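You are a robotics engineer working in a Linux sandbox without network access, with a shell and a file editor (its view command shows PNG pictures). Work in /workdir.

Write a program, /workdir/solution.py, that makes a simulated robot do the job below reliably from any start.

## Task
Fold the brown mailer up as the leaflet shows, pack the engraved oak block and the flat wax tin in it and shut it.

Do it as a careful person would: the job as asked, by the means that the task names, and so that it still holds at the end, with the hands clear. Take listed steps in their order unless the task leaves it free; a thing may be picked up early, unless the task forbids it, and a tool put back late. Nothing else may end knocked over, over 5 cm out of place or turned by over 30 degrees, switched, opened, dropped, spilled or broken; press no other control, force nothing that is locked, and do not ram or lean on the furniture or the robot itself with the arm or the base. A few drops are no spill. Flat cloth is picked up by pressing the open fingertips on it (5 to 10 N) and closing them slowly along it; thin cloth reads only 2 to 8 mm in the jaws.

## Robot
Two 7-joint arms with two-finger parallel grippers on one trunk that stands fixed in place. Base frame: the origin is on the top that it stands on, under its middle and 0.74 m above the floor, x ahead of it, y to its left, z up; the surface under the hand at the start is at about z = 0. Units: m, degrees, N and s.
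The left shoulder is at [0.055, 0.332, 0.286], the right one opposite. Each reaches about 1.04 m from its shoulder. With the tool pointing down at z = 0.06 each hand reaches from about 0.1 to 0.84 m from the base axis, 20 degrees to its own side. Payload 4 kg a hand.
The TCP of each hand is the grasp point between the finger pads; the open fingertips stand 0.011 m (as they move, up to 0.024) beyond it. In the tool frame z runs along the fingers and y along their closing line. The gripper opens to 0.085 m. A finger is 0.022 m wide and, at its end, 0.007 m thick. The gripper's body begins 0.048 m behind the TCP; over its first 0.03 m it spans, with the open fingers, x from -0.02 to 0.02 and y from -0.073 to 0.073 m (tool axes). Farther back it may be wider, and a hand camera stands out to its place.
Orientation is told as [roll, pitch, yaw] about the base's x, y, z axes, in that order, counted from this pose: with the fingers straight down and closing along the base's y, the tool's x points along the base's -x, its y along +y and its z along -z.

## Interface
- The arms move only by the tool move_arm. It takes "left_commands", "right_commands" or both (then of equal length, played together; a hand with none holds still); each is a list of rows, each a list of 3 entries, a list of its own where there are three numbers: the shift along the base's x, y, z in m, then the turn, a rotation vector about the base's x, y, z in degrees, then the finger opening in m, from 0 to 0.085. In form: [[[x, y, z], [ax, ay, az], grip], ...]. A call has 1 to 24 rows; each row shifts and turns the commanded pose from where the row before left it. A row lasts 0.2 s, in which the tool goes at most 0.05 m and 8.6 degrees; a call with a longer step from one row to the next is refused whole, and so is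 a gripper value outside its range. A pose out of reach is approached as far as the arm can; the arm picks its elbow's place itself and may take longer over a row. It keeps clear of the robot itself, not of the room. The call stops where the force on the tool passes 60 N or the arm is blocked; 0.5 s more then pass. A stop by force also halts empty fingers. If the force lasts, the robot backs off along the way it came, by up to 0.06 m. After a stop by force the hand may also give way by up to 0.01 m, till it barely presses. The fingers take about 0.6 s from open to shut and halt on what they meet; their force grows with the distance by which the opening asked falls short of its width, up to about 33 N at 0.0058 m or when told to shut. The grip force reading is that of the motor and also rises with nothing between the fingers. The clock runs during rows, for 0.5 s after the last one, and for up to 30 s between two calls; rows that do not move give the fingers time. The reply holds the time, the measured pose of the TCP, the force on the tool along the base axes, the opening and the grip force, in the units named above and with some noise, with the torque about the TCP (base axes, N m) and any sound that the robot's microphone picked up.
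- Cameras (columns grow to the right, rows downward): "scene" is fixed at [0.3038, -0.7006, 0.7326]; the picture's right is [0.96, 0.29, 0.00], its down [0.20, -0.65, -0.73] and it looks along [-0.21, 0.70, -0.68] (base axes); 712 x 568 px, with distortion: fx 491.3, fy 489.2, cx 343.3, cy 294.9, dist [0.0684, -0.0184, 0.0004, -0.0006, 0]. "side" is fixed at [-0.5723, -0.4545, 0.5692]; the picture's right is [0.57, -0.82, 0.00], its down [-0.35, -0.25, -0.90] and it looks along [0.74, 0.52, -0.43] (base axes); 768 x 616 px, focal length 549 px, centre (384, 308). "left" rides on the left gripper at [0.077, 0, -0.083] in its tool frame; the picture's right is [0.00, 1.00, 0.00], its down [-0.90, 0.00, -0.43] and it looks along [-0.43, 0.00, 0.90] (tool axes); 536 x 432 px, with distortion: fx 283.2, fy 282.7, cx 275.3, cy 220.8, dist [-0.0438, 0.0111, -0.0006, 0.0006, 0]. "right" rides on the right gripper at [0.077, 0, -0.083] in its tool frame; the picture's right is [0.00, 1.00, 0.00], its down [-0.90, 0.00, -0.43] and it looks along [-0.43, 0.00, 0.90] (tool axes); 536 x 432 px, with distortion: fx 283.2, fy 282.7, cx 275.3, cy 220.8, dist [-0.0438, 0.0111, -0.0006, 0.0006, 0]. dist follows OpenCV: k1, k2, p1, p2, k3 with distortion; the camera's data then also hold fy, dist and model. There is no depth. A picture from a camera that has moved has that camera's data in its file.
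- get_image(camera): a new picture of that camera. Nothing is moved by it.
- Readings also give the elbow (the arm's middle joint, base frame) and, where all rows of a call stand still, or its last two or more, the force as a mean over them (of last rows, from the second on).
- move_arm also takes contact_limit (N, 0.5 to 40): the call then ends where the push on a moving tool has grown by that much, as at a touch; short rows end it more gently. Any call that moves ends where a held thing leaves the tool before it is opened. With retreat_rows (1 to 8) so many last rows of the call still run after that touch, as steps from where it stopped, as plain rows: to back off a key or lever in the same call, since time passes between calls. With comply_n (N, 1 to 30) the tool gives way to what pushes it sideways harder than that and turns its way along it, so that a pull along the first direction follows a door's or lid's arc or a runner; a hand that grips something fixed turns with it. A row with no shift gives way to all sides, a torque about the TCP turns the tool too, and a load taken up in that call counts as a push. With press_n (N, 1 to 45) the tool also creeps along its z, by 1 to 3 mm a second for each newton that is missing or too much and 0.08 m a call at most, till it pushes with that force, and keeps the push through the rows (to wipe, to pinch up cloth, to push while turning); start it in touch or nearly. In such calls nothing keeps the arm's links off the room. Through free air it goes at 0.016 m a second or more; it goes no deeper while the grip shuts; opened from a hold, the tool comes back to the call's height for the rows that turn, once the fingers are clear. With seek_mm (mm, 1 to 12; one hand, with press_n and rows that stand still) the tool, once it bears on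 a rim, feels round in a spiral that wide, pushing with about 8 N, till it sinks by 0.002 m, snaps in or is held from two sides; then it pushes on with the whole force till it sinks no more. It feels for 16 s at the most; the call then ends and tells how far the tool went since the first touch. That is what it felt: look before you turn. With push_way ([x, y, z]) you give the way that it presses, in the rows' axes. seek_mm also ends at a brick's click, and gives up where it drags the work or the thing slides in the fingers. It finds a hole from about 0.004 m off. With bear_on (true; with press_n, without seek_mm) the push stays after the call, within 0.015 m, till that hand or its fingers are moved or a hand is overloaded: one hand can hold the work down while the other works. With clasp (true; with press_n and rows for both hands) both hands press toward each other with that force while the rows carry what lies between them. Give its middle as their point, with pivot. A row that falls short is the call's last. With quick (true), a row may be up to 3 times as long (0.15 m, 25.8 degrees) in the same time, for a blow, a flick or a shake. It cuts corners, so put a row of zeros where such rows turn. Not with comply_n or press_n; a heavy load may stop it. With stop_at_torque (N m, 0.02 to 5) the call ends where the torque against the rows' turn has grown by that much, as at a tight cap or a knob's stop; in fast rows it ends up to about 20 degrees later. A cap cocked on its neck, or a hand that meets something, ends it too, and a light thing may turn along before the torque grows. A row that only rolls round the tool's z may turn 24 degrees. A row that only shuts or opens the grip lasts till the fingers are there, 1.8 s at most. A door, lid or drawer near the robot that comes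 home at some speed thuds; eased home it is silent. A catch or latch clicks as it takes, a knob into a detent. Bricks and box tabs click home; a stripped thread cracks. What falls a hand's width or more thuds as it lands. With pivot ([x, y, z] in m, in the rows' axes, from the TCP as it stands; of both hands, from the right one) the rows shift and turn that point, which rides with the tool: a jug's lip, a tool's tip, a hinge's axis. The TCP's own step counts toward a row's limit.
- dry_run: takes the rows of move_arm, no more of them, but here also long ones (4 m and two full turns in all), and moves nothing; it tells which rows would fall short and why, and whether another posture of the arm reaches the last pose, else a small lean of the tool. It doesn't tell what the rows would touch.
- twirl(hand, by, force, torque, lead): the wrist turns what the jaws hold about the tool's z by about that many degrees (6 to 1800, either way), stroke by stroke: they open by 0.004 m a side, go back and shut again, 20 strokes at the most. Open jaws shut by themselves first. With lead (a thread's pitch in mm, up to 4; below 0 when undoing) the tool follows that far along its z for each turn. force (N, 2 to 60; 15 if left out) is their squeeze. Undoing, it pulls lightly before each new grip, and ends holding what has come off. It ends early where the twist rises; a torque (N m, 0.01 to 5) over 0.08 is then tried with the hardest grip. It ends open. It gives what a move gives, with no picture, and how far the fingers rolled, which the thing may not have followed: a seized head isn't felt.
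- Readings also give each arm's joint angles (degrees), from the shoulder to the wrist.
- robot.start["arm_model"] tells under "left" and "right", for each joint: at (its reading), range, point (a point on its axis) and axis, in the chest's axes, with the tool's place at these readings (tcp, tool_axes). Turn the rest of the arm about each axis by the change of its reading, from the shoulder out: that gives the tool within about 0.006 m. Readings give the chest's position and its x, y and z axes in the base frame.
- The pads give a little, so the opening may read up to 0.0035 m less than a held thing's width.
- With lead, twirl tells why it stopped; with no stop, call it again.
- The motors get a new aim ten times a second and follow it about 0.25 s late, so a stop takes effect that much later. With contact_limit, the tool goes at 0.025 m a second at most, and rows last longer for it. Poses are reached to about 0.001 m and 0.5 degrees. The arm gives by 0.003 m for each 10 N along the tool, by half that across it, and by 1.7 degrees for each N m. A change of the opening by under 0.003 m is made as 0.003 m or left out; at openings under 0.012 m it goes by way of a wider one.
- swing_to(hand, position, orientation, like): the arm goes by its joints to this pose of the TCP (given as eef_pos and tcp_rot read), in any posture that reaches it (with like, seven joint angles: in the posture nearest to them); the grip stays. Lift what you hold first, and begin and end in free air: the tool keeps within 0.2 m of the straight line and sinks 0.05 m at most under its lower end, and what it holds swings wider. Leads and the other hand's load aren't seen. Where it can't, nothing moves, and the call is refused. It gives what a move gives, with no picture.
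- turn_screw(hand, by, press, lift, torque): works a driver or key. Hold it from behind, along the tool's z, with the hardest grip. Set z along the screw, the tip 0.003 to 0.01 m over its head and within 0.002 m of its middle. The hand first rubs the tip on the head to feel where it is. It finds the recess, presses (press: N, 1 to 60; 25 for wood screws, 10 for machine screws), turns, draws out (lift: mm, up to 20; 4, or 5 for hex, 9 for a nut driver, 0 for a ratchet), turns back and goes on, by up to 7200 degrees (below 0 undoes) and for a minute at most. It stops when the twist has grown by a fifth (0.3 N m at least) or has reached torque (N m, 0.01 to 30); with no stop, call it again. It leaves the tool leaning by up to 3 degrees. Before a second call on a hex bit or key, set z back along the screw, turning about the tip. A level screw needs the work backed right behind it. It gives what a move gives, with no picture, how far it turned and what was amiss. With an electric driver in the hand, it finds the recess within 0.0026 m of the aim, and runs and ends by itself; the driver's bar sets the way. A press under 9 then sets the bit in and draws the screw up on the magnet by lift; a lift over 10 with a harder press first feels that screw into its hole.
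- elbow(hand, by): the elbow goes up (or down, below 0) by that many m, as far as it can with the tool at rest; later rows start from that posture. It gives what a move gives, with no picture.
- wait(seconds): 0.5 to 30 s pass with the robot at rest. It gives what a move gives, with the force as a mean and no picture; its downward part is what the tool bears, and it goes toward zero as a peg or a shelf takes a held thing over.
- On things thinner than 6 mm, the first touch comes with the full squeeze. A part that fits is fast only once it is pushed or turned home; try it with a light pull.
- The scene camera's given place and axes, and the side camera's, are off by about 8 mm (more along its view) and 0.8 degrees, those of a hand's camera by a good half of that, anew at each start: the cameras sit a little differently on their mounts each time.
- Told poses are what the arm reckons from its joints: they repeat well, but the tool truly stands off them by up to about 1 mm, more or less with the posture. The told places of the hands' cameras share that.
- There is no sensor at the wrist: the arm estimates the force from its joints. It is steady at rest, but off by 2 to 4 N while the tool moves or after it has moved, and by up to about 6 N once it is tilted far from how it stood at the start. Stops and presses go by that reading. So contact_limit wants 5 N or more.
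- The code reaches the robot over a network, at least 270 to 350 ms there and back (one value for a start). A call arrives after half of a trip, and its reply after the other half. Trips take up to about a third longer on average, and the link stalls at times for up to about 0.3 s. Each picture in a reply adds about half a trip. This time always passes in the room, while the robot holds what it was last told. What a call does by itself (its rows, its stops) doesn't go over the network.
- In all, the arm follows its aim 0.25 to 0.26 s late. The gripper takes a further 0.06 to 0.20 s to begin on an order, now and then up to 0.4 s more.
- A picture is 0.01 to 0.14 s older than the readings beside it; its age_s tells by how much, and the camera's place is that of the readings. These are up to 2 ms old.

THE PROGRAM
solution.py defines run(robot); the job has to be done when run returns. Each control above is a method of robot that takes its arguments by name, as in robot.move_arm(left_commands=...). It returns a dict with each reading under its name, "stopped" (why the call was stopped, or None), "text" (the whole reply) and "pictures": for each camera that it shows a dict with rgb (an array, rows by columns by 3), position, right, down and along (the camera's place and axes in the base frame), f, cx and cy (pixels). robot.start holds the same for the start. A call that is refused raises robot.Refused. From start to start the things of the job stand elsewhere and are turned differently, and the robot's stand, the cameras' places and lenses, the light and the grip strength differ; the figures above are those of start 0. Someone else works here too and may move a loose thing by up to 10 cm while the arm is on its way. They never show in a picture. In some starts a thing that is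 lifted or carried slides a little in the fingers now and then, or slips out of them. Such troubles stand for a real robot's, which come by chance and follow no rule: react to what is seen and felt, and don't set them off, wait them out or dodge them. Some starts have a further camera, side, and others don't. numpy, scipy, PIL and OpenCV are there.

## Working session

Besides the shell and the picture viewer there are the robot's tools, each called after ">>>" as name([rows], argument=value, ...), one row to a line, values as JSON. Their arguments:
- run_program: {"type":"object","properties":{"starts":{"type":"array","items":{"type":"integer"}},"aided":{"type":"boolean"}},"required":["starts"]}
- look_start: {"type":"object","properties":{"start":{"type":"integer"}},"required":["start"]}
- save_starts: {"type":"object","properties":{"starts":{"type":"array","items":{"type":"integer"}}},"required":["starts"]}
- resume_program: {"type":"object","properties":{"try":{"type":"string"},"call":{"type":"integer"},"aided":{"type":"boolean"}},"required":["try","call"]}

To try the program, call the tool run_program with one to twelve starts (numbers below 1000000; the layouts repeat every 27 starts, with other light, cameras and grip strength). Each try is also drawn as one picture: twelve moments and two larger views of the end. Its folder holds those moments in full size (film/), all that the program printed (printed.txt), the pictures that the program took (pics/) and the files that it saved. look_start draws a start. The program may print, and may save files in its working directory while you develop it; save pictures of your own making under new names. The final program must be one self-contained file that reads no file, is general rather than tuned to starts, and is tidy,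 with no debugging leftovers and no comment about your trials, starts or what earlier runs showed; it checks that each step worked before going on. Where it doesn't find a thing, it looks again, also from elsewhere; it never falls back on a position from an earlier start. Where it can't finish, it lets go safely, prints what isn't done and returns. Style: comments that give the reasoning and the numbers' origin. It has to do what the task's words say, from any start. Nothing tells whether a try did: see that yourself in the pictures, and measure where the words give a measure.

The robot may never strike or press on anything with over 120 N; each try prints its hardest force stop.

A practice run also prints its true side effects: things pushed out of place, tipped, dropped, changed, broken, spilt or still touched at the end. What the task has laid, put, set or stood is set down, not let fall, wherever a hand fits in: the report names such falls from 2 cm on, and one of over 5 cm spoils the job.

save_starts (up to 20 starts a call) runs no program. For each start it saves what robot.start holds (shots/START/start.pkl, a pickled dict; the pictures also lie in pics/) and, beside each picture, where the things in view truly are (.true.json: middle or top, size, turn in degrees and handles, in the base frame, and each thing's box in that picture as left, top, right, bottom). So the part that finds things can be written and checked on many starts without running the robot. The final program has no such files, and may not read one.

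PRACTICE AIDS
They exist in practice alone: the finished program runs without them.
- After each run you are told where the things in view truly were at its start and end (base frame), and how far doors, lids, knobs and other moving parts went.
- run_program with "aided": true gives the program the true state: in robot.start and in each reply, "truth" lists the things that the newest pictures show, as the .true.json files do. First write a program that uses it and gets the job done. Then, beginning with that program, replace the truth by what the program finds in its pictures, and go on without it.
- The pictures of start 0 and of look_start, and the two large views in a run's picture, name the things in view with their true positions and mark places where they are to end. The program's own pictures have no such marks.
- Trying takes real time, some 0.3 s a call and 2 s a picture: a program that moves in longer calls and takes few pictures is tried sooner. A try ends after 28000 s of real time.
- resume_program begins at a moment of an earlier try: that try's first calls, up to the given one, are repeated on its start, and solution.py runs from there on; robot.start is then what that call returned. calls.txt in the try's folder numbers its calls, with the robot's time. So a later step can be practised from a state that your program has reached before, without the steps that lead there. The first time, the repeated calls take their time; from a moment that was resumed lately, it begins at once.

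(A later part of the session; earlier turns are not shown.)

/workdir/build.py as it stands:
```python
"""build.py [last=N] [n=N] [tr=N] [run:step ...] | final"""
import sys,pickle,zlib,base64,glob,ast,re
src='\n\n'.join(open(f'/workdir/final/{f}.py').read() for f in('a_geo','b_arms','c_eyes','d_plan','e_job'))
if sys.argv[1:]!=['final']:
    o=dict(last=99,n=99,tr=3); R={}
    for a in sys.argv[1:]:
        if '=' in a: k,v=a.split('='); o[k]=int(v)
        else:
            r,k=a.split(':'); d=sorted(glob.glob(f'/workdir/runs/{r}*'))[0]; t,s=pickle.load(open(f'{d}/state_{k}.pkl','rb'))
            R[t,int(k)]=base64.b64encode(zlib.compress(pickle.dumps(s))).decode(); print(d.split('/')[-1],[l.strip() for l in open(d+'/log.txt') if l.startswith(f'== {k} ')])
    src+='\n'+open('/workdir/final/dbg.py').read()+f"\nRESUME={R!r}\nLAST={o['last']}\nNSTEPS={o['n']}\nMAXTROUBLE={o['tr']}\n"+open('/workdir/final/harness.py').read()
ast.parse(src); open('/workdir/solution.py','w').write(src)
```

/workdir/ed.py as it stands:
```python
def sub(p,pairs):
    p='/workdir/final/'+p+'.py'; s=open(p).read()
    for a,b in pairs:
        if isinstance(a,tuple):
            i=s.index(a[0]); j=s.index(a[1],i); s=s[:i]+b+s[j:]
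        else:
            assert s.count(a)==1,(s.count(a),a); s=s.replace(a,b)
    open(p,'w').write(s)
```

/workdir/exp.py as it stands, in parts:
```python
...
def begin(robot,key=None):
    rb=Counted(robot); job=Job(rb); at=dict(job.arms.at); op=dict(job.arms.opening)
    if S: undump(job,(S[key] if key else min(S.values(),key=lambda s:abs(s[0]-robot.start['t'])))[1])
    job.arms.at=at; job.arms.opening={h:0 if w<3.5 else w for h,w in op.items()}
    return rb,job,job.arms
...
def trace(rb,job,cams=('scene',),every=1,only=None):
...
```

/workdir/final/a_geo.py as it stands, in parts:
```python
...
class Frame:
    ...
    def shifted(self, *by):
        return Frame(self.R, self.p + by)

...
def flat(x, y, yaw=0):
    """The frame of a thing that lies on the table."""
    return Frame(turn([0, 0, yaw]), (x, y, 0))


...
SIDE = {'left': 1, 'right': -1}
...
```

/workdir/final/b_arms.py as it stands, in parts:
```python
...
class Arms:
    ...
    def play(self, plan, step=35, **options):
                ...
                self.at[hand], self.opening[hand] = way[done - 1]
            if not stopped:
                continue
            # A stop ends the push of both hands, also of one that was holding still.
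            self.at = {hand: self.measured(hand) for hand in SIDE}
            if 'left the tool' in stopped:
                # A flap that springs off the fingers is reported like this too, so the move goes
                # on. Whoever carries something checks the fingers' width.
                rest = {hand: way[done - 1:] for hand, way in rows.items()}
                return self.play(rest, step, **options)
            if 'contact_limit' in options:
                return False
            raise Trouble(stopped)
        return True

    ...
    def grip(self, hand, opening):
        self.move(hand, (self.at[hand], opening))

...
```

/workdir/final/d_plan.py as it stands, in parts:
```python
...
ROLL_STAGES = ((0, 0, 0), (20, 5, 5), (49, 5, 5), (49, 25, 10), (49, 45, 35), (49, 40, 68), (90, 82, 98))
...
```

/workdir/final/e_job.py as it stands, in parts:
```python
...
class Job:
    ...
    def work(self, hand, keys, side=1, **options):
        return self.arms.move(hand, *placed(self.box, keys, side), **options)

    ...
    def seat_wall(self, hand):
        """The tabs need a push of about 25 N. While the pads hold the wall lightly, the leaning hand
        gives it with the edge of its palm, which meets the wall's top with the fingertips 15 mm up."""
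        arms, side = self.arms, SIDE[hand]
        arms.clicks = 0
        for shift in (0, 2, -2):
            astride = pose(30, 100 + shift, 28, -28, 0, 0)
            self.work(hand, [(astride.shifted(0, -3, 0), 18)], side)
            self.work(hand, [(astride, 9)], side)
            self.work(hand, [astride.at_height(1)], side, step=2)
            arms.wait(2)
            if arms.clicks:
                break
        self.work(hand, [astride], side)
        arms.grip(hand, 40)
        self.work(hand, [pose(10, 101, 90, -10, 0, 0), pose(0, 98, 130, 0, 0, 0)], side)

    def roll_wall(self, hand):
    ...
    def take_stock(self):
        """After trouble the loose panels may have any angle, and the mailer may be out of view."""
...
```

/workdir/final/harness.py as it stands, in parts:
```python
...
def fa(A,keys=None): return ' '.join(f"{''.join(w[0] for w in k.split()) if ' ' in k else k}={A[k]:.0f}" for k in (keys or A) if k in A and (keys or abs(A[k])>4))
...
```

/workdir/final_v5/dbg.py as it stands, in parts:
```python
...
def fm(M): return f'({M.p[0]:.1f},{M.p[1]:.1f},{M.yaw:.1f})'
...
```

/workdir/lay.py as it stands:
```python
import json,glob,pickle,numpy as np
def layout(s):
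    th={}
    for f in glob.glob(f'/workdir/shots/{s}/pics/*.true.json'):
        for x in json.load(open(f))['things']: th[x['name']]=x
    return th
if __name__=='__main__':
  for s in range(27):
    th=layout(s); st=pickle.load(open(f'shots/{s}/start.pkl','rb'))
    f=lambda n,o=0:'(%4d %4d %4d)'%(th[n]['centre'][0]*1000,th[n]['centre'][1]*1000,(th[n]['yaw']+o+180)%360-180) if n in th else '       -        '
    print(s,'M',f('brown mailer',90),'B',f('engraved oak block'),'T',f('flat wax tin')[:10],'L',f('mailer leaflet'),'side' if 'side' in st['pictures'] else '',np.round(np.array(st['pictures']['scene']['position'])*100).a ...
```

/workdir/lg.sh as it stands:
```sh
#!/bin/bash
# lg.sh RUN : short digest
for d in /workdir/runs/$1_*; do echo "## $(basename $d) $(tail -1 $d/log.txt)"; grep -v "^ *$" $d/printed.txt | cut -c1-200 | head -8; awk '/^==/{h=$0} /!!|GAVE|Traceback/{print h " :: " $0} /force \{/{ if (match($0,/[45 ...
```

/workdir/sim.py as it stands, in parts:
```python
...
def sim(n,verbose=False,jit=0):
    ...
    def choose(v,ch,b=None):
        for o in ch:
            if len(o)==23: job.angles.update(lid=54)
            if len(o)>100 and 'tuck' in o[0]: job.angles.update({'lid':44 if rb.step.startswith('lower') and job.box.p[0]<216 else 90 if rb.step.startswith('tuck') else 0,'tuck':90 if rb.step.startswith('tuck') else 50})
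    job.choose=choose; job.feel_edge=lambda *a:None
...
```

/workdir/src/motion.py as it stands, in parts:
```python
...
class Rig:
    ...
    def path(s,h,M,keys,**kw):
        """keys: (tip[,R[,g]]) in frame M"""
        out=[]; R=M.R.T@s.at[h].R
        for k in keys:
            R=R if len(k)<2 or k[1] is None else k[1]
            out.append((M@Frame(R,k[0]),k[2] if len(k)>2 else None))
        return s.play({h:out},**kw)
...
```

```bash
cd /workdir && python3 - <<'E'
s=open('sim.py').read()
s=s.replace("if len(o)>100 and 'tuck' in o[0]:","if 'back' in o[0] and 'tuck' in o[0]: job.angles['tuck']=0\n            elif len(o)>100 and 'tuck' in o[0]:")
open('sim.py','w').write(s)
E
python3 sim.py 2>&1 | tail -50 | cut -c1-200; python3 build.py n=1 077_start9:7 077_start15:7; grep -n "^37[0-3] " runs/077_start9/calls.txt
```

```text
0 (201.3,154.9,-9.0) tin>[272. 484.] cage pr25 pr-45 pl45 pr-45 block>box tin>box pr-55 pr-55 862 cpu3
4 (210.4,180.0,156.0) block>[244. 540.] pr0 pr25 pr25 pr-45 pl45 pr-45 block>box tin>box pr-55 pr-55 895 cpu4
1 (136.4,45.9,3.0) block>[272. 484.] tin>[188. 568.] cage pr25 pr-45 pl45 pr-45 block>box tin>box pr-55 pr-55 889 cpu3
5 (173.4,-80.4,178.0) block>[ 216. -552.] tin>[ 104. -580.] pr25 pr-45 pl45 pr-45 block>box tin>box pr-55 pr-55 863 cpu4
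6 (115.9,157.1,0.0) tin>[160. 568.] cage pr25 pr-45 pl45 pr-45 block>box tin>box pr-55 pr-55 861 cpu3
2 (187.8,133.3,7.0) tin>[272. 484.] pr25 pr-45 pl45 pr-45 block>box tin>box pr-55 pr-55 827 cpu5
7 (126.4,-115.1,3.0) block>[  20. -580.] cage pr25 pr-45 pl45 pr-45 block>box tin>None tin>[ 244. -524.] tin>box pr-55 pr-55 902 cpu3
3 (196.0,-142.0,-161.0) block>[ 216. -552.] tin>[  20. -580.] pr25 pr-45 pl45 pr-45 block>box tin>box pr-55 pr-55 864 cpu3
8 (200.6,117.0,-27.0) block>[244. 512.] tin>[160. 568.] cage pr25 pr-45 pl45 pr-45 block>box tin>box pr-55 pr-55 894 cpu3
12 (194.6,127.0,-23.0) block>[272. 484.] tin>[160. 568.] cage pr25 pr-45 pl45 pr-45 block>box tin>box pr-55 pr-55 893 cpu3
9 (169.0,159.2,13.0) tin>[272. 484.] cage pr25 pr-45 pl45 pr-45 block>box tin>box pr-55 pr-55 864 cpu3
13 (171.0,139.4,-167.0) block>[160. 568.] pr25 pr-45 pl45 pr-45 block>box tin>box pr-55 pr-55 841 cpu3
10 (204.5,-94.0,153.0) block>[ 188. -552.] tin>[  20. -580.] pr25 pr-45 pl45 pr-45 block>box tin>box pr-55 pr-55 869 cpu4
14 (142.3,146.2,163.0) block>[272. 484.] pr25 pr25 pr25 pr-45 pl45 pr-45 block>box tin>box pr-55 pr-55 883 cpu4
11 (144.7,-118.9,-15.0) block>[ 216. -552.] cage pr25 pr-45 pl45 pr-45 block>box tin>None tin>[  20. -580.] tin>box pr-55 pr-55 902 cpu3
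15 (207.2,-83.4,-168.0) tin>[  20. -580.] pr25 pr-45 pl45 pr-45 block>box tin>box pr-55 pr-55 844 cpu3
16 (153.2,132.1,14.0) cage pr25 pr-45 pl45 pr-45 block>box tin>box pr-55 pr-55 819 cpu3
20 (110.2,161.0,-1.0) tin>[132. 596.] cage pr25 pr-45 pl45 pr-45 block>box tin>box pr-55 pr-55 862 cpu3
17 (172.8,111.4,8.0) block>[272. 484.] tin>[160. 568.] pr25 pr-45 pl45 pr-45 block>box tin>box pr-55 pr-55 856 cpu5
21 (120.0,-135.0,177.0) block>[ 216. -552.] tin>[ 104. -580.] pl0 pr25 pr25 pr-45 pl45 pr-45 block>box tin>box pr-55 pr-55 911 cpu4
22 (141.0,120.2,-174.0) block>[160. 568.] pr25 pr-45 pl45 pr-45 block>box tin>box pr-55 pr-55 841 cpu4
18 (213.2,86.2,-8.0) block>[272. 484.] tin>[160. 568.] pr25 pr-45 pl45 pr-45 block>box tin>box pr-55 pr-55 869 cpu6
23 (159.6,144.4,-162.0) block>[160. 568.] pr25 pr-45 pl45 pr-45 block>box tin>None tin>[272. 484.] tin>box pr-55 pr-55 867 cpu4
24 (176.0,87.2,-13.0) block>[272. 484.] tin>[160. 568.] cage pr25 pr-45 pl45 pr-45 block>box tin>box pr-55 pr-55 895 cpu3
19 (200.1,126.4,25.0) block>[244. 512.] tin>[132. 596.] pr25 pr-45 pl45 pr-45 block>box tin>box pr-55 pr-55 857 cpu5
25 (146.5,160.1,-1.0) tin>[272. 568.] cage pr25 pr-45 pl45 pr-45 block>None block>[132. 596.] block>box tin>box pr-55 pr-55 897 cpu3
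26 (191.0,86.0,-16.0) tin>[104. 596.] cage pr25 pr-45 pl45 pr-45 block>box tin>box pr-55 pr-55 869 cpu3
('crease the back wall', 'l', 'wall') (0, 0, array([259., 214.,  36.])) 27
('fold in the left ears', 'r', 'trunk') (-10, 0, array([124.,  23.,   5.])) 27
('crease the tuck', 'l', 'other') (-7, 0, array([359.,  85., 144.])) 27
('find the mailer, the b', 'l', 'wall') (-70, 12, array([515., 558., 310.])) 5
('raise the front wall', 'r', 'leaf') (-5, 6, array([366.,  36.,  -1.])) 1
('find the mailer, the b', 'r', 'wall') (-7, 18, array([452., -85., 310.])) 1
('fold in the right ears', 'r', 'leaf') (-4, 20, array([ 288., -147.,   18.])) 1
('move the block and the', 'l', 'other') (-8, 24, array([310., 327., 330.])) 1
('move the block and the', 'r', 'other') (-1, 24, array([219., 238., 310.])) 1
077_start9 ['== 7 roll the right wall over call 315 t 862.5']
077_start15 ['== 7 roll the right wall over call 233 t 651.0']
370:370 992.9 s move_arm
371:371 997.1 s swing_to
372:372 999.4 s swing_to
373:373 999.7 s get_image
```

```bash
cd /workdir && cat > x1.py <<'E'
def run(robot):
    rb,job,a=begin(robot); job.box=flat(232,66,0); job.holder=None; a.opening={h:85 for h in SIDE}
    job.doubts=[[dict(zip(['right outer','right top','right inner'],x)) for x in ROLL_STAGES]]
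    job.take_stock(); print(fm(job.box),fa(job.angles))
    sl=job.side_look
    def sl2(*x): sl(*x); print(fm(job.box),fa(job.angles)); trace(rb,job,('left','scene'),only=('right','back'))
    job.side_look=sl2
    try: job.roll_wall('right')
    except Trouble as e: print(e)
E
python3 exp.py x1.py 077_start9:7
```

```text
(no output)
```

>>> resume_program(try="077_start9", call=360, aided=true)

```text
start 9: the program ran to its end; ended at 1077 s after 84 calls; force stops 0; side effects: sample mailer front is still touched; picture: runs/084_start9/film.png
truly, at the start (base frame, m): brown mailer middle [0.169, 0.159, 0.002], turned -77.0 degrees; engraved oak block middle [0.145, 0.552, 0.01], turned 86.0 degrees; brown mailer inside top [0.173, 0.16, 0.003], turned -77.0 degrees; flat wax tin middle [0.121, -0.228, 0.01], turned 85.0 degrees; brown mailer right lid wing middle [0.38, 0.087, 0.002], turned to 0.0 degrees (shut 90.0, open 0.0); brown mailer right back ear middle [0.289, 0.056, 0.002], turned to 0.0 degrees (shut 90.0, open 0.0); brown mailer lid middle [0.353, 0.201, 0.002], turned to -0.0 degrees (shut 90.0, open 0.0); brown mailer back wall middle [0.262, 0.181, 0.002], turned to -0.0 degrees (shut 90.0, open 0.0); brown mailer right outer wall middle [0.2, 0.026, 0.002], turned to 0.0 degrees (shut 90.0, open 0.0); brown mailer right wall top middle [0.208, -0.01, 0.002], turned to 0.0 degrees (shut 90.0, open 0.0); brown mailer tuck flap middle [0.44, 0.221, 0.002], turned to -0.0 degrees (shut 90.0, open 0.0); brown mailer right inner wall middle [0.216, -0.046, 0.002], turned to 0.0 degrees (shut 90.0, open 0.0); mailer leaflet middle [0.441, -0.226, 0.133], turned -96.0 degrees; brown mailer left lid wing middle [0.327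, 0.316, 0.002], turned to 0.0 degrees (shut 90.0, open 0.0); brown mailer right front ear middle [0.106, 0.014, 0.002], turned to -0.0 degrees (shut 90.0, open 0.0); brown mailer left back ear middle [0.232, 0.304, 0.002], turned to 0.0 degrees (shut 90.0, open 0.0)
truly, at the end (base frame, m): brown mailer middle [0.232, 0.066, 0.003], turned -90.0 degrees; engraved oak block middle [0.145, 0.552, 0.01], turned 86.0 degrees; brown mailer inside top [0.236, 0.066, 0.004], turned -90.0 degrees; flat wax tin middle [0.275, 0.484, 0.01], turned 79.0 degrees; brown mailer front wall middle [0.171, 0.067, 0.036], turned to 90.0 degrees (shut 90.0, open 0.0); brown mailer left front ear middle [0.199, 0.169, 0.034], turned to 84.1 degrees (shut 90.0, open 0.0); brown mailer right wall top middle [0.232, -0.033, 0.071], turned to 86.8 degrees (shut 90.0, open 0.0); brown mailer right lid wing middle [0.338, -0.05, 0.115], turned to -0.0 degrees (shut 90.0, open 0.0); brown mailer left back ear middle [0.268, 0.17, 0.035], turned to 83.2 degrees (shut 90.0, open 0.0); brown mailer left outer wall middle [0.233, 0.203, 0.002], turned to 0.8 degrees (shut 90.0, open 0.0); brown mailer right inner wall middle [0.232, -0.03, 0.038], turned to 92.5 degrees (shut 90.0, open 0.0); brown mailer right outer wall middle [0.232, -0.037, 0.038], turned to 89.6 degrees (shut 90.0, open 0.0); brown mailer right back ear middle [0.267, -0.034, 0.037], turned to 89.5 degrees (shut 90.0, open 0.0); brown mailer right front ear middle [0.198, -0.033, 0.036], turned to 89.5 degrees (shut 90.0, open 0.0); brown mailer back wall middle [0.295, 0.066, 0.036], turned to 88.1 degrees (shut 90.0, open 0.0); brown mailer left wall top middle [0.233, 0.24, 0.002], turned to 0.0 degrees (shut 90.0,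 open 0.0)
truly, parts that move: brown mailer right lid wing turns from 90 (shut) to 0 (open) degrees: 0 at the start, 0 to 0 on the way, -0 at the end; brown mailer right back ear turns from 90 (shut) to 0 (open) degrees: 0 at the start, 0 to 90 on the way, 89.5 at the end; brown mailer lid turns from 90 (shut) to 0 (open) degrees: -0 at the start, -42.1 to -0 on the way, -42.1 at the end; brown mailer back wall turns from 90 (shut) to 0 (open) degrees: -0 at the start, -0 to 88.1 on the way, 88.1 at the end; brown mailer right outer wall turns from 90 (shut) to 0 (open) degrees: 0 at the start, 0 to 90.4 on the way, 89.6 at the end; brown mailer right wall top turns from 90 (shut) to 0 (open) degrees: 0 at the start, 0 to 89.2 on the way, 86.8 at the end; brown mailer tuck flap turns from 90 (shut) to 0 (open) degrees: -0 at the start, -0 to 13.2 on the way, 13.2 at the end; brown mailer right inner wall turns from 90 (shut) to 0 (open) degrees: 0 at the start, 0 to 122 on the way, 92.5 at the end
(231.2,67.1,-0.2) front=78 lid=-30 back=78 lbe=85 rbe=85 lfe=85 rfe=85 ro=49 rt=40 ri=68
(232.0,66.3,-0.0) front=90 lid=-32 back=82 lbe=85 rbe=85 lfe=85 rfe=85 ro=49 rt=40 ri=68
```

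```bash
cd /workdir && cut -c1-200 runs/084_start9/log.txt
```

```text
1 c17 l[-62  43   5] F[-4  1  6] g3 r[ -20 -119   50] F[-1  1 -2] g85 (232.6,67.0,0.0) back=83 lbe=83 rbe=82 rfe=86 ri=78 ro=48 rt=36
2 c20 l[-62  43   5] F[-4  1  5] g3 r[-16 -66  52] F[ 0 -2 -3] g85 (232.6,67.0,0.0) back=82 lbe=83 rbe=88 rfe=89 ri=72 ro=82 rt=34
3 c23 l[-61  44   5] F[-2  2  5] g3 r[ -2 -80  54] F[-2 -2 -3] g66 (233.2,67.6,1.0) back=82 lbe=83 rbe=87 rfe=89 ri=72 ro=79 rt=34
4 c26 l[-62  43   5] F[-3  2  6] g3 r[  0 -81  37] F[1 1 0] g57 (232.8,67.4,0.0) back=82 lbe=83 rbe=88 rfe=89 ri=82 ro=82 rt=39
5 c29 l[-62  44   5] F[-3  0  6] g3 r[  0 -85  29] F[0 2 0] g46 (232.2,66.2,0.0) back=83 lbe=83 rbe=89 rfe=89 ri=99 ro=86 rt=39
6 c32 l[-62  44   5] F[-2 -1  4] g3 r[  1 -86  11] F[ 0 -2  0] g42 (232.4,66.2,0.0) back=84 lbe=83 rbe=89 rfe=89 ri=104 ro=88 rt=47
7 c35 l[-62  44   6] F[-3 -1  7] g3 r[  0 -90  15] F[ 0  0 -4] g30 (232.6,65.2,0.0) back=84 lbe=83 rbe=89 rfe=90 ri=116 ro=89 rt=43
8 c38 l[-62  44   7] F[-3 -1  8] g3 r[ -1 -92  15] F[-1  2 -4] g24 (233.2,65.2,0.0) back=84 lbe=83 rbe=90 rfe=90 ri=121 ro=90 rt=44
9 c41 l[-62  44   5] F[-2  2  3] g3 r[ 30 -97  28] F[-1  0 -2] g19 (232.4,66.6,0.0) back=84 lbe=83 rbe=90 rfe=90 ri=118 ro=90 rt=51
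10 c44 l[-62  44   5] F[-2  1  3] g3 r[  30 -100   28] F[-1  1 -2] g9 (232.2,66.4,0.0) back=84 lbe=83 rbe=90 rfe=90 ri=120 ro=90 rt=58
   call 45 move_arm: stopped in row 8 (right hand): the held thing left the tool; the commanded pose is now the measured one []
11 c48 l[-62  44   5] F[-2  1  2] g3 r[  30 -100   14] F[0 0 6] g10 (232.4,66.0,0.0) back=84 lbe=83 rbe=90 rfe=90 ri=119 ro=90 rt=60
12 c51 l[-62  44   5] F[-2  1  2] g3 r[  30 -100   14] F[ 0 -1 10] g10 (232.4,66.0,0.0) back=84 lbe=83 rbe=90 rfe=90 ri=118 ro=90 rt=61
13 c54 l[-62  44   5] F[-2  1  2] g3 r[  30 -100   13] F[ 0 -1 13] g10 (232.4,66.0,0.0) back=84 lbe=83 rbe=90 rfe=90 ri=111 ro=90 rt=69
   call 55 move_arm: None ['heard: click, click']
14 c57 l[-62  44   5] F[-2  1  2] g3 r[  30 -100   11] F[ 0 -1 16] g10 (232.4,66.0,0.0) back=88 lbe=83 rbe=90 rfe=90 ri=99 ro=90 rt=80
15 c60 l[-62  44   5] F[-2  1  2] g3 r[  30 -100   11] F[ 1 -1 18] g10 (232.4,66.0,0.0) back=88 lbe=83 rbe=90 rfe=90 ri=99 ro=90 rt=80
   call 61 move_arm: stopped in row 1 (right hand): the held thing left the tool; the commanded pose is now the measured one []
16 c64 l[-62  44   5] F[-3  1  2] g3 r[  30 -100   11] F[ 1 -2 24] g10 (232.2,66.0,0.0) back=88 lbe=83 rbe=90 rfe=90 ri=95 ro=90 rt=86
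17 c66 l[-62  44   5] F[-3  1  2] g3 r[  30 -100   11] F[ 1 -2 24] g10 (232.2,66.2,0.0) back=88 lbe=83 rbe=90 rfe=90 ri=95 ro=90 rt=86
18 c69 l[-62  44   5] F[-3  1  2] g3 r[  30 -100   10] F[ 0 -2 30] g10 (232.2,66.2,0.0) back=88 lbe=83 rbe=90 rfe=90 ri=92 ro=90 rt=89
19 c71 l[-62  44   5] F[-3  1  2] g3 r[  30 -100   10] F[ 0 -2 30] g10 (232.2,66.2,0.0) back=88 lbe=83 rbe=90 rfe=90 ri=92 ro=90 rt=89
20 c75 l[-62  44   7] F[-1  1  7] g3 r[ 29 -99  28] F[-1  1 -6] g11 (233.2,65.0,0.0) back=88 lbe=83 rbe=90 rfe=90 ri=92 ro=90 rt=88
21 c78 l[-62  44   5] F[-1  0  4] g3 r[  30 -100   28] F[ 0  0 -1] g40 (232.4,66.0,0.0) back=88 lbe=83 rbe=90 rfe=90 ri=92 ro=90 rt=87
22 c81 l[-62  45   5] F[-1  2  4] g3 r[  10 -101   90] F[-1 -1 -3] g40 (232.4,66.2,0.0) back=88 lbe=83 rbe=90 rfe=90 ri=92 ro=90 rt=87
23 c84 l[-62  44   5] F[-1  2  4] g3 r[  0 -98 131] F[-1 -1 -1] g40 (232.4,66.0,0.0) back=88 lbe=83 rbe=90 rfe=90 ri=92 ro=90 rt=87
```

```bash
cd /workdir && cat > /tmp/p2.py <<'E'
import sys; sys.path.insert(0,'/workdir')
from ed import sub
sub('e_job',[
("""        self.work(hand, [astride], side)
        arms.grip(hand, 40)
""","""        self.work(hand, [(astride, 40)], side, step=5)
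"""),
("""            self.work(hand, [(astride.shifted(0, -3, 0), 18)], side)
""","""            self.work(hand, [(astride.shifted(0, -3, 0), 18)], side, step=8)
"""),
])
sub('b_arms',[("rest = {hand: way[done - 1:] for hand, way in rows.items()}","rest = {hand: way[min(done, total - 1):] for hand, way in rows.items()}")])
E
python3 /tmp/p2.py && python3 build.py tr=6 && cp -r final final_v6
```

```text
(no output)
```

>>> run_program(starts=[3,9,13,14,16,17], aided=true)

```text
start 3: the program ran to its end; ended at 1267 s after 453 calls; force stops 0; side effects: none; picture: runs/085_start3/film.png
truly, at the start (base frame, m): brown mailer middle [0.196, -0.142, 0.002], turned 109.0 degrees; engraved oak block middle [0.207, -0.478, 0.01], turned -158.0 degrees; brown mailer inside top [0.192, -0.143, 0.003], turned 109.0 degrees; flat wax tin middle [0.05, 0.234, 0.01], turned -102.0 degrees; brown mailer front wall middle [0.286, -0.111, 0.002], turned to 0.0 degrees (shut 90.0, open 0.0); brown mailer right front ear middle [0.244, 0.009, 0.002], turned to -0.0 degrees (shut 90.0, open 0.0); brown mailer left front ear middle [0.326, -0.233, 0.002], turned to -0.0 degrees (shut 90.0, open 0.0); brown mailer right outer wall middle [0.152, -0.012, 0.002], turned to 0.0 degrees (shut 90.0, open 0.0); brown mailer right wall top middle [0.14, 0.023, 0.002], turned to 0.0 degrees (shut 90.0, open 0.0); brown mailer left inner wall middle [0.263, -0.341, 0.002], turned to 0.0 degrees (shut 90.0, open 0.0); brown mailer right inner wall middle [0.129, 0.057, 0.002], turned to 0.0 degrees (shut 90.0, open 0.0); brown mailer left outer wall middle [0.24, -0.272, 0.002], turned to 0.0 degrees (shut 90.0, open 0.0); brown mailer left wall top middle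 [0.252, -0.307, 0.002], turned to 0.0 degrees (shut 90.0, open 0.0)
truly, at the end (base frame, m): brown mailer middle [0.21, 0.02, 0.002], turned -90.0 degrees; engraved oak block middle [0.218, -0.006, 0.013], turned 0.0 degrees; brown mailer inside top [0.214, 0.02, 0.003], turned -90.0 degrees; flat wax tin middle [0.207, 0.06, 0.013], turned 107.0 degrees; brown mailer left wall top middle [0.21, 0.121, 0.069], turned to 90.2 degrees (shut 90.0, open 0.0); brown mailer right wall top middle [0.21, -0.08, 0.069], turned to 86.3 degrees (shut 90.0, open 0.0); brown mailer left back ear middle [0.243, 0.12, 0.033], turned to 89.6 degrees (shut 90.0, open 0.0); brown mailer left lid wing middle [0.21, 0.113, 0.043], turned to 89.1 degrees (shut 90.0, open 0.0); brown mailer left outer wall middle [0.21, 0.124, 0.035], turned to 89.6 degrees (shut 90.0, open 0.0); brown mailer left inner wall middle [0.21, 0.117, 0.036], turned to 89.2 degrees (shut 90.0, open 0.0); brown mailer right back ear middle [0.243, -0.08, 0.033], turned to 89.6 degrees (shut 90.0, open 0.0); brown mailer left front ear middle [0.175, 0.121, 0.034], turned to 89.5 degrees (shut 90.0, open 0.0); brown mailer right lid wing middle [0.21, -0.072, 0.043], turned to 89.1 degrees (shut 90.0, open 0.0); brown mailer right outer wall middle [0.21, -0.083, 0.035], turned to 89.6 degrees (shut 90.0, open 0.0); brown mailer right inner wall middle [0.21, -0.076, 0.036], turned to 93.1 degrees (shut 90.0, open 0.0); brown mailer lid middle [0.21, 0.02, 0.068], turned to 89.7 degrees (shut 90.0, open 0.0)
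truly, parts that move: brown mailer front wall turns from 90 (shut) to 0 (open) degrees: 0 at the start, 0 to 128.6 on the way, 89.3 at the end; brown mailer right front ear turns from 90 (shut) to 0 (open) degrees: -0 at the start, -0 to 146.3 on the way, 89.5 at the end; brown mailer left front ear turns from 90 (shut) to 0 (open) degrees: -0 at the start, -0 to 145.5 on the way, 89.5 at the end; brown mailer right outer wall turns from 90 (shut) to 0 (open) degrees: 0 at the start, -1.3 to 90.4 on the way, 89.6 at the end; brown mailer right wall top turns from 90 (shut) to 0 (open) degrees: 0 at the start, 0 to 88.2 on the way, 86.3 at the end; brown mailer left inner wall turns from 90 (shut) to 0 (open) degrees: 0 at the start, 0 to 101.2 on the way, 89.2 at the end; brown mailer right inner wall turns from 90 (shut) to 0 (open) degrees: 0 at the start, 0 to 99.2 on the way, 93.1 at the end; brown mailer left outer wall turns from 90 (shut) to 0 (open) degrees: 0 at the start, 0 to 90.4 on the way, 89.6 at the end
DONE

start 9: the program ran to its end; ended at 1378 s after 489 calls; force stops 0; side effects: none; picture: runs/085_start9/film.png
truly, at the start (base frame, m): brown mailer middle [0.169, 0.159, 0.002], turned -77.0 degrees; engraved oak block middle [0.145, 0.552, 0.01], turned 86.0 degrees; brown mailer inside top [0.173, 0.16, 0.003], turned -77.0 degrees; flat wax tin middle [0.121, -0.228, 0.01], turned 85.0 degrees; brown mailer right lid wing middle [0.38, 0.087, 0.002], turned to 0.0 degrees (shut 90.0, open 0.0); brown mailer right back ear middle [0.289, 0.056, 0.002], turned to 0.0 degrees (shut 90.0, open 0.0); brown mailer lid middle [0.353, 0.201, 0.002], turned to -0.0 degrees (shut 90.0, open 0.0); brown mailer back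 wall middle [0.262, 0.181, 0.002], turned to -0.0 degrees (shut 90.0, open 0.0); brown mailer right outer wall middle [0.2, 0.026, 0.002], turned to 0.0 degrees (shut 90.0, open 0.0); brown mailer right wall top middle [0.208, -0.01, 0.002], turned to 0.0 degrees (shut 90.0, open 0.0); brown mailer tuck flap middle [0.44, 0.221, 0.002], turned to -0.0 degrees (shut 90.0, open 0.0); brown mailer right inner wall middle [0.216, -0.046, 0.002], turned to 0.0 degrees (shut 90.0, open 0.0); mailer leaflet middle [0.441, -0.226, 0.133], turned -96.0 degrees; brown mailer left lid wing middle [0.327, 0.316, 0.002], turned to 0.0 degrees (shut 90.0, open 0.0); brown mailer right front ear middle [0.106, 0.014, 0.002], turned to -0.0 degrees (shut 90.0, open 0.0); brown mailer left back ear middle [0.232, 0.304, 0.002], turned to 0.0 degrees (shut 90.0, open 0.0)
truly, at the end (base frame, m): brown mailer middle [0.211, 0.02, 0.002], turned -90.0 degrees; engraved oak block middle [0.217, -0.01, 0.013], turned 180.0 degrees; brown mailer inside top [0.215, 0.02, 0.003], turned -90.0 degrees; flat wax tin middle [0.206, 0.057, 0.013], turned -155.0 degrees; mailer leaflet middle [0.441, -0.226, 0.133], turned -96.0 degrees; brown mailer left wall top middle [0.211, 0.121, 0.069], turned to 90.9 degrees (shut 90.0, open 0.0); brown mailer right wall top middle [0.21, -0.08, 0.069], turned to 87.1 degrees (shut 90.0, open 0.0); brown mailer left back ear middle [0.244, 0.12, 0.033], turned to 89.6 degrees (shut 90.0, open 0.0); brown mailer left lid wing middle [0.211, 0.113, 0.043], turned to 89.1 degrees (shut 90.0, open 0.0); brown mailer left outer wall middle [0.211, 0.124, 0.035], turned to 89.6 degrees (shut 90.0, open 0.0); brown mailer left inner wall middle [0.211, 0.117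, 0.035], turned to 88.4 degrees (shut 90.0, open 0.0); brown mailer left front ear middle [0.177, 0.121, 0.034], turned to 89.5 degrees (shut 90.0, open 0.0); brown mailer right back ear middle [0.244, -0.08, 0.033], turned to 89.6 degrees (shut 90.0, open 0.0); brown mailer right lid wing middle [0.211, -0.072, 0.043], turned to 89.1 degrees (shut 90.0, open 0.0); brown mailer right outer wall middle [0.21, -0.083, 0.035], turned to 89.6 degrees (shut 90.0, open 0.0); brown mailer right inner wall middle [0.21, -0.076, 0.036], turned to 92.2 degrees (shut 90.0, open 0.0)
truly, parts that move: brown mailer right lid wing turns from 90 (shut) to 0 (open) degrees: 0 at the start, 0 to 106 on the way, 89.1 at the end; brown mailer right back ear turns from 90 (shut) to 0 (open) degrees: 0 at the start, -77.4 to 142.4 on the way, 89.6 at the end; brown mailer lid turns from 90 (shut) to 0 (open) degrees: -0 at the start, -88 to 104.9 on the way, 89.8 at the end; brown mailer back wall turns from 90 (shut) to 0 (open) degrees: -0 at the start, -0.7 to 162 on the way, 90.9 at the end; brown mailer right outer wall turns from 90 (shut) to 0 (open) degrees: 0 at the start, -0.1 to 90.4 on the way, 89.6 at the end; brown mailer right wall top turns from 90 (shut) to 0 (open) degrees: 0 at the start, 0 to 91.5 on the way, 87.1 at the end; brown mailer tuck flap turns from 90 (shut) to 0 (open) degrees: -0 at the start, -0 to 116.3 on the way, 89.8 at the end; brown mailer right inner wall turns from 90 (shut) to 0 (open) degrees: 0 at the start, 0 to 109.5 on the way, 92.2 at the end
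Trying to raise the back wall: the lid did not come up.
DONE

start 13: the program ran to its end; ended at 1205 s after 436 calls; force stops 0; side effects: none; picture: runs/085_start13/film.png
truly, at the start (base frame, m): brown mailer middle [0.171, 0.139, 0.002], turned 103.0 degrees; engraved oak block middle [0.059, -0.208, 0.01], turned 34.0 degrees; brown mailer inside top [0.167, 0.139, 0.003], turned 103.0 degrees; flat wax tin middle [0.314, 0.508, 0.01], turned 35.0 degrees; brown mailer left front ear middle [0.292, 0.037, 0.002], turned to -0.0 degrees (shut 90.0, open 0.0); brown mailer left wall top middle [0.211, -0.03, 0.002], turned to 0.0 degrees (shut 90.0, open 0.0); brown mailer left outer wall middle [0.203, 0.006, 0.002], turned to 0.0 degrees (shut 90.0, open 0.0); brown mailer left inner wall middle [0.22, -0.065, 0.002], turned to 0.0 degrees (shut 90.0, open 0.0); brown mailer front wall middle [0.263, 0.162, 0.002], turned to 0.0 degrees (shut 90.0, open 0.0); brown mailer left back ear middle [0.109, -0.006, 0.002], turned to 0.0 degrees (shut 90.0, open 0.0); brown mailer right front ear middle [0.232, 0.285, 0.002], turned to -0.0 degrees (shut 90.0, open 0.0); brown mailer back wall middle [0.078, 0.117, 0.002], turned to -0.0 degrees (shut 90.0, open 0.0); brown mailer right outer wall middle [0.139, 0.273, 0.002], turned to 0.0 degrees (shut 90.0, open 0.0); brown mailer left lid wing middle [0.014, -0.018, 0.002], turned to 0.0 degrees (shut 90.0, open 0.0); brown mailer right wall top middle [0.13, 0.309, 0.002], turned to 0.0 degrees (shut 90.0, open 0.0)
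truly, at the end (base frame, m): brown mailer middle [0.208, 0.018, 0.002], turned -89.0 degrees; engraved oak block middle [0.212, -0.011, 0.013], turned -179.0 degrees; brown mailer inside top [0.212, 0.018, 0.003], turned -89.0 degrees; flat wax tin middle [0.198, 0.053, 0.013], turned -100.0 degrees; brown mailer left wall top middle [0.207, 0.118, 0.068], turned to 91.2 degrees (shut 90.0, open 0.0); brown mailer right wall top middle [0.21, -0.082, 0.069], turned to 86.8 degrees (shut 90.0, open 0.0); brown mailer left back ear middle [0.24, 0.119, 0.033], turned to 89.6 degrees (shut 90.0, open 0.0); brown mailer left lid wing middle [0.207, 0.11, 0.043], turned to 89.1 degrees (shut 90.0, open 0.0); brown mailer left outer wall middle [0.207, 0.121, 0.035], turned to 89.6 degrees (shut 90.0, open 0.0); brown mailer left inner wall middle [0.207, 0.114, 0.035], turned to 88.1 degrees (shut 90.0, open 0.0); brown mailer right back ear middle [0.243, -0.082, 0.033], turned to 89.6 degrees (shut 90.0, open 0.0); brown mailer right lid wing middle [0.21, -0.074, 0.043], turned to 89.1 degrees (shut 90.0, open 0.0); brown mailer left front ear middle [0.173, 0.118, 0.034], turned to 89.5 degrees (shut 90.0, open 0.0); brown mailer right outer wall middle [0.21, -0.086, 0.035], turned to 89.6 degrees (shut 90.0, open 0.0); brown mailer right inner wall middle [0.21, -0.078, 0.036], turned to 92.6 degrees (shut 90.0, open 0.0); brown mailer lid middle [0.209, 0.018, 0.068], turned to 89.3 degrees (shut 90.0, open 0.0)
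truly, parts that move: brown mailer left front ear turns from 90 (shut) to 0 (open) degrees: -0 at the start, -0 to 147.1 on the way, 89.5 at the end; brown mailer left wall top turns from 90 (shut) to 0 (open) degrees: 0 at the start, 0 to 98.4 on the way, 91.2 at the end; brown mailer left outer wall turns from 90 (shut) to 0 (open) degrees: 0 at the start, 0 to 90.4 on the way, 89.6 at the end; brown mailer left inner wall turns from 90 (shut) to 0 (open) degrees: 0 at the start, 0 to 99.2 on the way, 88.1 at the end; brown mailer front wall turns from 90 (shut) to 0 (open) degrees: 0 at the start, 0 to 130.9 on the way, 89.3 at the end; brown mailer left back ear turns from 90 (shut) to 0 (open) degrees: 0 at the start, -78 to 145.5 on the way, 89.6 at the end; brown mailer right front ear turns from 90 (shut) to 0 (open) degrees: -0 at the start, -0 to 144.2 on the way, 89.5 at the end; brown mailer back wall turns from 90 (shut) to 0 (open) degrees: -0 at the start, -0.4 to 161.9 on the way, 91 at the end
DONE

start 14: the program ran to its end; ended at 1282 s after 470 calls; force stops 0; side effects: none; picture: runs/085_start14/film.png
truly, at the start (base frame, m): brown mailer middle [0.142, 0.146, 0.002], turned 73.0 degrees; engraved oak block middle [0.201, -0.122, 0.01], turned 110.0 degrees; brown mailer inside top [0.138, 0.147, 0.003], turned 73.0 degrees; flat wax tin middle [0.051, 0.61, 0.01], turned -121.0 degrees; brown mailer front wall middle [0.233, 0.118, 0.002], turned to 0.0 degrees (shut 90.0, open 0.0); brown mailer left front ear middle [0.194, -0.003, 0.002], turned to -0.0 degrees (shut 90.0, open 0.0); brown mailer right inner wall middle [0.204, 0.347, 0.002], turned to 0.0 degrees (shut 90.0, open 0.0); brown mailer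 right front ear middle [0.269, 0.24, 0.002], turned to -0.0 degrees (shut 90.0, open 0.0); brown mailer right wall top middle [0.194, 0.312, 0.002], turned to 0.0 degrees (shut 90.0, open 0.0); brown mailer left outer wall middle [0.102, 0.015, 0.002], turned to 0.0 degrees (shut 90.0, open 0.0); brown mailer left wall top middle [0.091, -0.02, 0.002], turned to 0.0 degrees (shut 90.0, open 0.0); brown mailer right outer wall middle [0.183, 0.277, 0.002], turned to 0.0 degrees (shut 90.0, open 0.0); brown mailer left inner wall middle [0.08, -0.055, 0.002], turned to 0.0 degrees (shut 90.0, open 0.0)
truly, at the end (base frame, m): brown mailer middle [0.213, 0.02, 0.002], turned -89.0 degrees; engraved oak block middle [0.22, -0.007, 0.013], turned -180.0 degrees; brown mailer inside top [0.217, 0.02, 0.003], turned -89.0 degrees; flat wax tin middle [0.211, 0.06, 0.013], turned 104.0 degrees; brown mailer left wall top middle [0.212, 0.12, 0.069], turned to 89.5 degrees (shut 90.0, open 0.0); brown mailer right wall top middle [0.214, -0.08, 0.069], turned to 88.7 degrees (shut 90.0, open 0.0); brown mailer left back ear middle [0.246, 0.121, 0.033], turned to 89.6 degrees (shut 90.0, open 0.0); brown mailer left lid wing middle [0.213, 0.113, 0.043], turned to 89.1 degrees (shut 90.0, open 0.0); brown mailer left outer wall middle [0.212, 0.124, 0.035], turned to 89.6 degrees (shut 90.0, open 0.0); brown mailer left inner wall middle [0.212, 0.117, 0.036], turned to 89.9 degrees (shut 90.0, open 0.0); brown mailer right back ear middle [0.248, -0.08, 0.033], turned to 89.6 degrees (shut 90.0, open 0.0); brown mailer left front ear middle [0.178, 0.12, 0.034], turned to 89.5 degrees (shut 90.0, open 0.0); brown mailer right lid wing middle [0.214, -0.072, 0.043], turned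 to 89.1 degrees (shut 90.0, open 0.0); brown mailer right outer wall middle [0.214, -0.083, 0.035], turned to 89.6 degrees (shut 90.0, open 0.0); brown mailer right inner wall middle [0.214, -0.076, 0.036], turned to 90.7 degrees (shut 90.0, open 0.0); brown mailer lid middle [0.214, 0.02, 0.068], turned to 89.7 degrees (shut 90.0, open 0.0)
truly, parts that move: brown mailer front wall turns from 90 (shut) to 0 (open) degrees: 0 at the start, 0 to 127.6 on the way, 89.4 at the end; brown mailer left front ear turns from 90 (shut) to 0 (open) degrees: -0 at the start, -0 to 143 on the way, 89.5 at the end; brown mailer right inner wall turns from 90 (shut) to 0 (open) degrees: 0 at the start, 0 to 109.6 on the way, 90.7 at the end; brown mailer right front ear turns from 90 (shut) to 0 (open) degrees: -0 at the start, -0 to 145 on the way, 89.5 at the end; brown mailer right wall top turns from 90 (shut) to 0 (open) degrees: 0 at the start, 0 to 91.6 on the way, 88.7 at the end; brown mailer left outer wall turns from 90 (shut) to 0 (open) degrees: 0 at the start, 0 to 90.4 on the way, 89.6 at the end; brown mailer left wall top turns from 90 (shut) to 0 (open) degrees: 0 at the start, 0 to 98.1 on the way, 89.5 at the end; brown mailer right outer wall turns from 90 (shut) to 0 (open) degrees: 0 at the start, -1.1 to 90.4 on the way, 89.6 at the end
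DONE

start 16: the program ran to its end; ended at 1197 s after 441 calls; force stops 0; side effects: none; picture: runs/085_start16/film.png
truly, at the start (base frame, m): brown mailer middle [0.153, 0.132, 0.002], turned -76.0 degrees; engraved oak block middle [0.171, 0.568, 0.01], turned -43.0 degrees; brown mailer inside top [0.157, 0.133, 0.003], turned -76.0 degrees; flat wax tin middle [0.023, -0.103, 0.01], turned 105.0 degrees; brown mailer right lid wing middle [0.365, 0.065, 0.002], turned to 0.0 degrees (shut 90.0, open 0.0); brown mailer right back ear middle [0.275, 0.031, 0.002], turned to 0.0 degrees (shut 90.0, open 0.0); brown mailer lid middle [0.336, 0.178, 0.002], turned to -0.0 degrees (shut 90.0, open 0.0); brown mailer tuck flap middle [0.423, 0.2, 0.002], turned to -0.0 degrees (shut 90.0, open 0.0); brown mailer back wall middle [0.246, 0.155, 0.002], turned to -0.0 degrees (shut 90.0, open 0.0); brown mailer right wall top middle [0.196, -0.036, 0.002], turned to 0.0 degrees (shut 90.0, open 0.0); brown mailer right outer wall middle [0.187, -0.001, 0.002], turned to 0.0 degrees (shut 90.0, open 0.0); brown mailer right inner wall middle [0.204, -0.072, 0.002], turned to 0.0 degrees (shut 90.0, open 0.0); mailer leaflet middle [0.433, -0.311, 0.133], turned -96.0 degrees; brown mailer left lid wing middle [0.308, 0.292, 0.002], turned to 0.0 degrees (shut 90.0, open 0.0); brown mailer right front ear middle [0.093, -0.014, 0.002], turned to -0.0 degrees (shut 90.0, open 0.0); brown mailer left back ear middle [0.213, 0.279, 0.002], turned to 0.0 degrees (shut 90.0, open 0.0)
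truly, at the end (base frame, m): brown mailer middle [0.21, 0.02, 0.002], turned -89.0 degrees; flat wax tin middle [0.204, 0.061, 0.013], turned -30.0 degrees; mailer leaflet middle [0.433, -0.311, 0.133], turned -96.0 degrees; brown mailer left wall top middle [0.209, 0.12, 0.069], turned to 88.3 degrees (shut 90.0, open 0.0); brown mailer right wall top middle [0.21, -0.081, 0.069], turned to 86.7 degrees (shut 90.0, open 0.0); brown mailer left back ear middle [0.242, 0.12, 0.033], turned to 89.6 degrees (shut 90.0, open 0.0); brown mailer left lid wing middle [0.209, 0.112, 0.043], turned to 89.1 degrees (shut 90.0, open 0.0); brown mailer left outer wall middle [0.209, 0.123, 0.035], turned to 89.6 degrees (shut 90.0, open 0.0); brown mailer left inner wall middle [0.209, 0.116, 0.036], turned to 91.1 degrees (shut 90.0, open 0.0); brown mailer left front ear middle [0.174, 0.119, 0.034], turned to 89.5 degrees (shut 90.0, open 0.0); brown mailer right lid wing middle [0.21, -0.073, 0.043], turned to 89.1 degrees (shut 90.0, open 0.0); brown mailer right outer wall middle [0.211, -0.084, 0.035], turned to 89.6 degrees (shut 90.0, open 0.0); brown mailer right inner wall middle [0.21, -0.077, 0.036], turned to 92.6 degrees (shut 90.0, open 0.0); brown mailer lid middle [0.21, 0.02, 0.068], turned to 89.6 degrees (shut 90.0, open 0.0); brown mailer right front ear middle [0.176, -0.081, 0.034], turned to 89.5 degrees (shut 90.0, open 0.0); brown mailer back wall middle [0.27, 0.02, 0.035], turned to 91.0 degrees (shut 90.0, open 0.0)
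truly, parts that move: brown mailer right lid wing turns from 90 (shut) to 0 (open) degrees: 0 at the start, 0 to 104 on the way, 89.1 at the end; brown mailer right back ear turns from 90 (shut) to 0 (open) degrees: 0 at the start, -77.2 to 147 on the way, 89.6 at the end; brown mailer lid turns from 90 (shut) to 0 (open) degrees: -0 at the start, -87.9 to 104.5 on the way, 89.6 at the end; brown mailer tuck flap turns from 90 (shut) to 0 (open) degrees: -0 at the start, -0 to 112.1 on the way, 90.1 at the end; brown mailer back wall turns from 90 (shut) to 0 (open) degrees: -0 at the start, -0.7 to 161.9 on the way, 91 at the end; brown mailer right wall top turns from 90 (shut) to 0 (open) degrees: 0 at the start, 0 to 90.8 on the way, 86.7 at the end; brown mailer right outer wall turns from 90 (shut) to 0 (open) degrees: 0 at the start, -0.7 to 90.4 on the way, 89.6 at the end; brown mailer right inner wall turns from 90 (shut) to 0 (open) degrees: 0 at the start, 0 to 110.3 on the way, 92.6 at the end
DONE

start 17: the program ran to its end; ended at 1266 s after 462 calls; force stops 0; side effects: none; picture: runs/085_start17/film.png
truly, at the start (base frame, m): brown mailer middle [0.173, 0.111, 0.002], turned -82.0 degrees; engraved oak block middle [0.262, 0.386, 0.01], turned -89.0 degrees; brown mailer inside top [0.177, 0.112, 0.003], turned -82.0 degrees; flat wax tin middle [0.156, -0.222, 0.01], turned -89.0 degrees; brown mailer right lid wing middle [0.376, 0.022, 0.002], turned to 0.0 degrees (shut 90.0, open 0.0); brown mailer lid middle [0.359, 0.138, 0.002], turned to -0.0 degrees (shut 90.0, open 0.0); brown mailer right back ear middle [0.283, -0.002, 0.002], turned to 0.0 degrees (shut 90.0, open 0.0); brown mailer tuck flap middle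 [0.448, 0.15, 0.002], turned to -0.0 degrees (shut 90.0, open 0.0); brown mailer back wall middle [0.267, 0.125, 0.002], turned to -0.0 degrees (shut 90.0, open 0.0); brown mailer left lid wing middle [0.344, 0.254, 0.002], turned to 0.0 degrees (shut 90.0, open 0.0); brown mailer right outer wall middle [0.192, -0.024, 0.002], turned to 0.0 degrees (shut 90.0, open 0.0); brown mailer right wall top middle [0.197, -0.061, 0.002], turned to 0.0 degrees (shut 90.0, open 0.0); brown mailer left back ear middle [0.248, 0.251, 0.002], turned to 0.0 degrees (shut 90.0, open 0.0); brown mailer right inner wall middle [0.202, -0.097, 0.002], turned to 0.0 degrees (shut 90.0, open 0.0); brown mailer left outer wall middle [0.154, 0.247, 0.002], turned to 0.0 degrees (shut 90.0, open 0.0); brown mailer left inner wall middle [0.143, 0.32, 0.002], turned to 0.0 degrees (shut 90.0, open 0.0)
truly, at the end (base frame, m): brown mailer middle [0.207, 0.02, 0.002], turned -90.0 degrees; engraved oak block middle [0.216, -0.007, 0.013], turned 0.0 degrees; brown mailer inside top [0.211, 0.02, 0.003], turned -90.0 degrees; mailer leaflet middle [0.427, -0.314, 0.133], turned -95.0 degrees; brown mailer left wall top middle [0.206, 0.12, 0.069], turned to 90.3 degrees (shut 90.0, open 0.0); brown mailer right wall top middle [0.208, -0.081, 0.069], turned to 83.9 degrees (shut 90.0, open 0.0); brown mailer left back ear middle [0.239, 0.12, 0.033], turned to 89.6 degrees (shut 90.0, open 0.0); brown mailer left lid wing middle [0.206, 0.112, 0.043], turned to 89.1 degrees (shut 90.0, open 0.0); brown mailer left outer wall middle [0.206, 0.123, 0.035], turned to 89.6 degrees (shut 90.0, open 0.0); brown mailer left inner wall middle [0.206, 0.116, 0.036], turned to 89.1 degrees (shut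 90.0, open 0.0); brown mailer right back ear middle [0.241, -0.08, 0.033], turned to 89.6 degrees (shut 90.0, open 0.0); brown mailer left front ear middle [0.172, 0.119, 0.034], turned to 89.5 degrees (shut 90.0, open 0.0); brown mailer right lid wing middle [0.207, -0.073, 0.043], turned to 89.1 degrees (shut 90.0, open 0.0); brown mailer right outer wall middle [0.208, -0.084, 0.035], turned to 89.6 degrees (shut 90.0, open 0.0); brown mailer right inner wall middle [0.208, -0.077, 0.036], turned to 95.4 degrees (shut 90.0, open 0.0); brown mailer lid middle [0.207, 0.02, 0.068], turned to 89.4 degrees (shut 90.0, open 0.0)
truly, parts that move: brown mailer right lid wing turns from 90 (shut) to 0 (open) degrees: 0 at the start, 0 to 103.8 on the way, 89.1 at the end; brown mailer lid turns from 90 (shut) to 0 (open) degrees: -0 at the start, -87.7 to 104.5 on the way, 89.4 at the end; brown mailer right back ear turns from 90 (shut) to 0 (open) degrees: 0 at the start, -77.3 to 145.8 on the way, 89.6 at the end; brown mailer tuck flap turns from 90 (shut) to 0 (open) degrees: -0 at the start, -0 to 113.3 on the way, 90.3 at the end; brown mailer back wall turns from 90 (shut) to 0 (open) degrees: -0 at the start, -0.7 to 162 on the way, 91 at the end; brown mailer left lid wing turns from 90 (shut) to 0 (open) degrees: 0 at the start, -1.6 to 105.6 on the way, 89.1 at the end; brown mailer right outer wall turns from 90 (shut) to 0 (open) degrees: 0 at the start, -0.4 to 90.4 on the way, 89.6 at the end; brown mailer right wall top turns from 90 (shut) to 0 (open) degrees: 0 at the start, 0 to 87 on the way, 83.9 at the end
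Trying to pack the tin: the fingers met something on their way down to the tin.
DONE
```

```bash
cd /workdir && ./lg.sh 085
```

```text
## 085_start13 end call 436 t 1203.7
DONE
## 085_start14 end call 470 t 1280.8
DONE
## 085_start16 end call 441 t 1195.9
DONE
## 085_start17 end call 462 t 1265.0
Trying to pack the tin: the fingers met something on their way down to the tin.
DONE
== 10 pack the tin call 301 t 815.1 :: !! trouble at call 307 
## 085_start3 end call 453 t 1265.1
DONE
## 085_start9 end call 489 t 1376.5
Trying to raise the back wall: the lid did not come up.
DONE
== 3 raise the back wall call 85 t 255.6 :: !! trouble at call 107 
```

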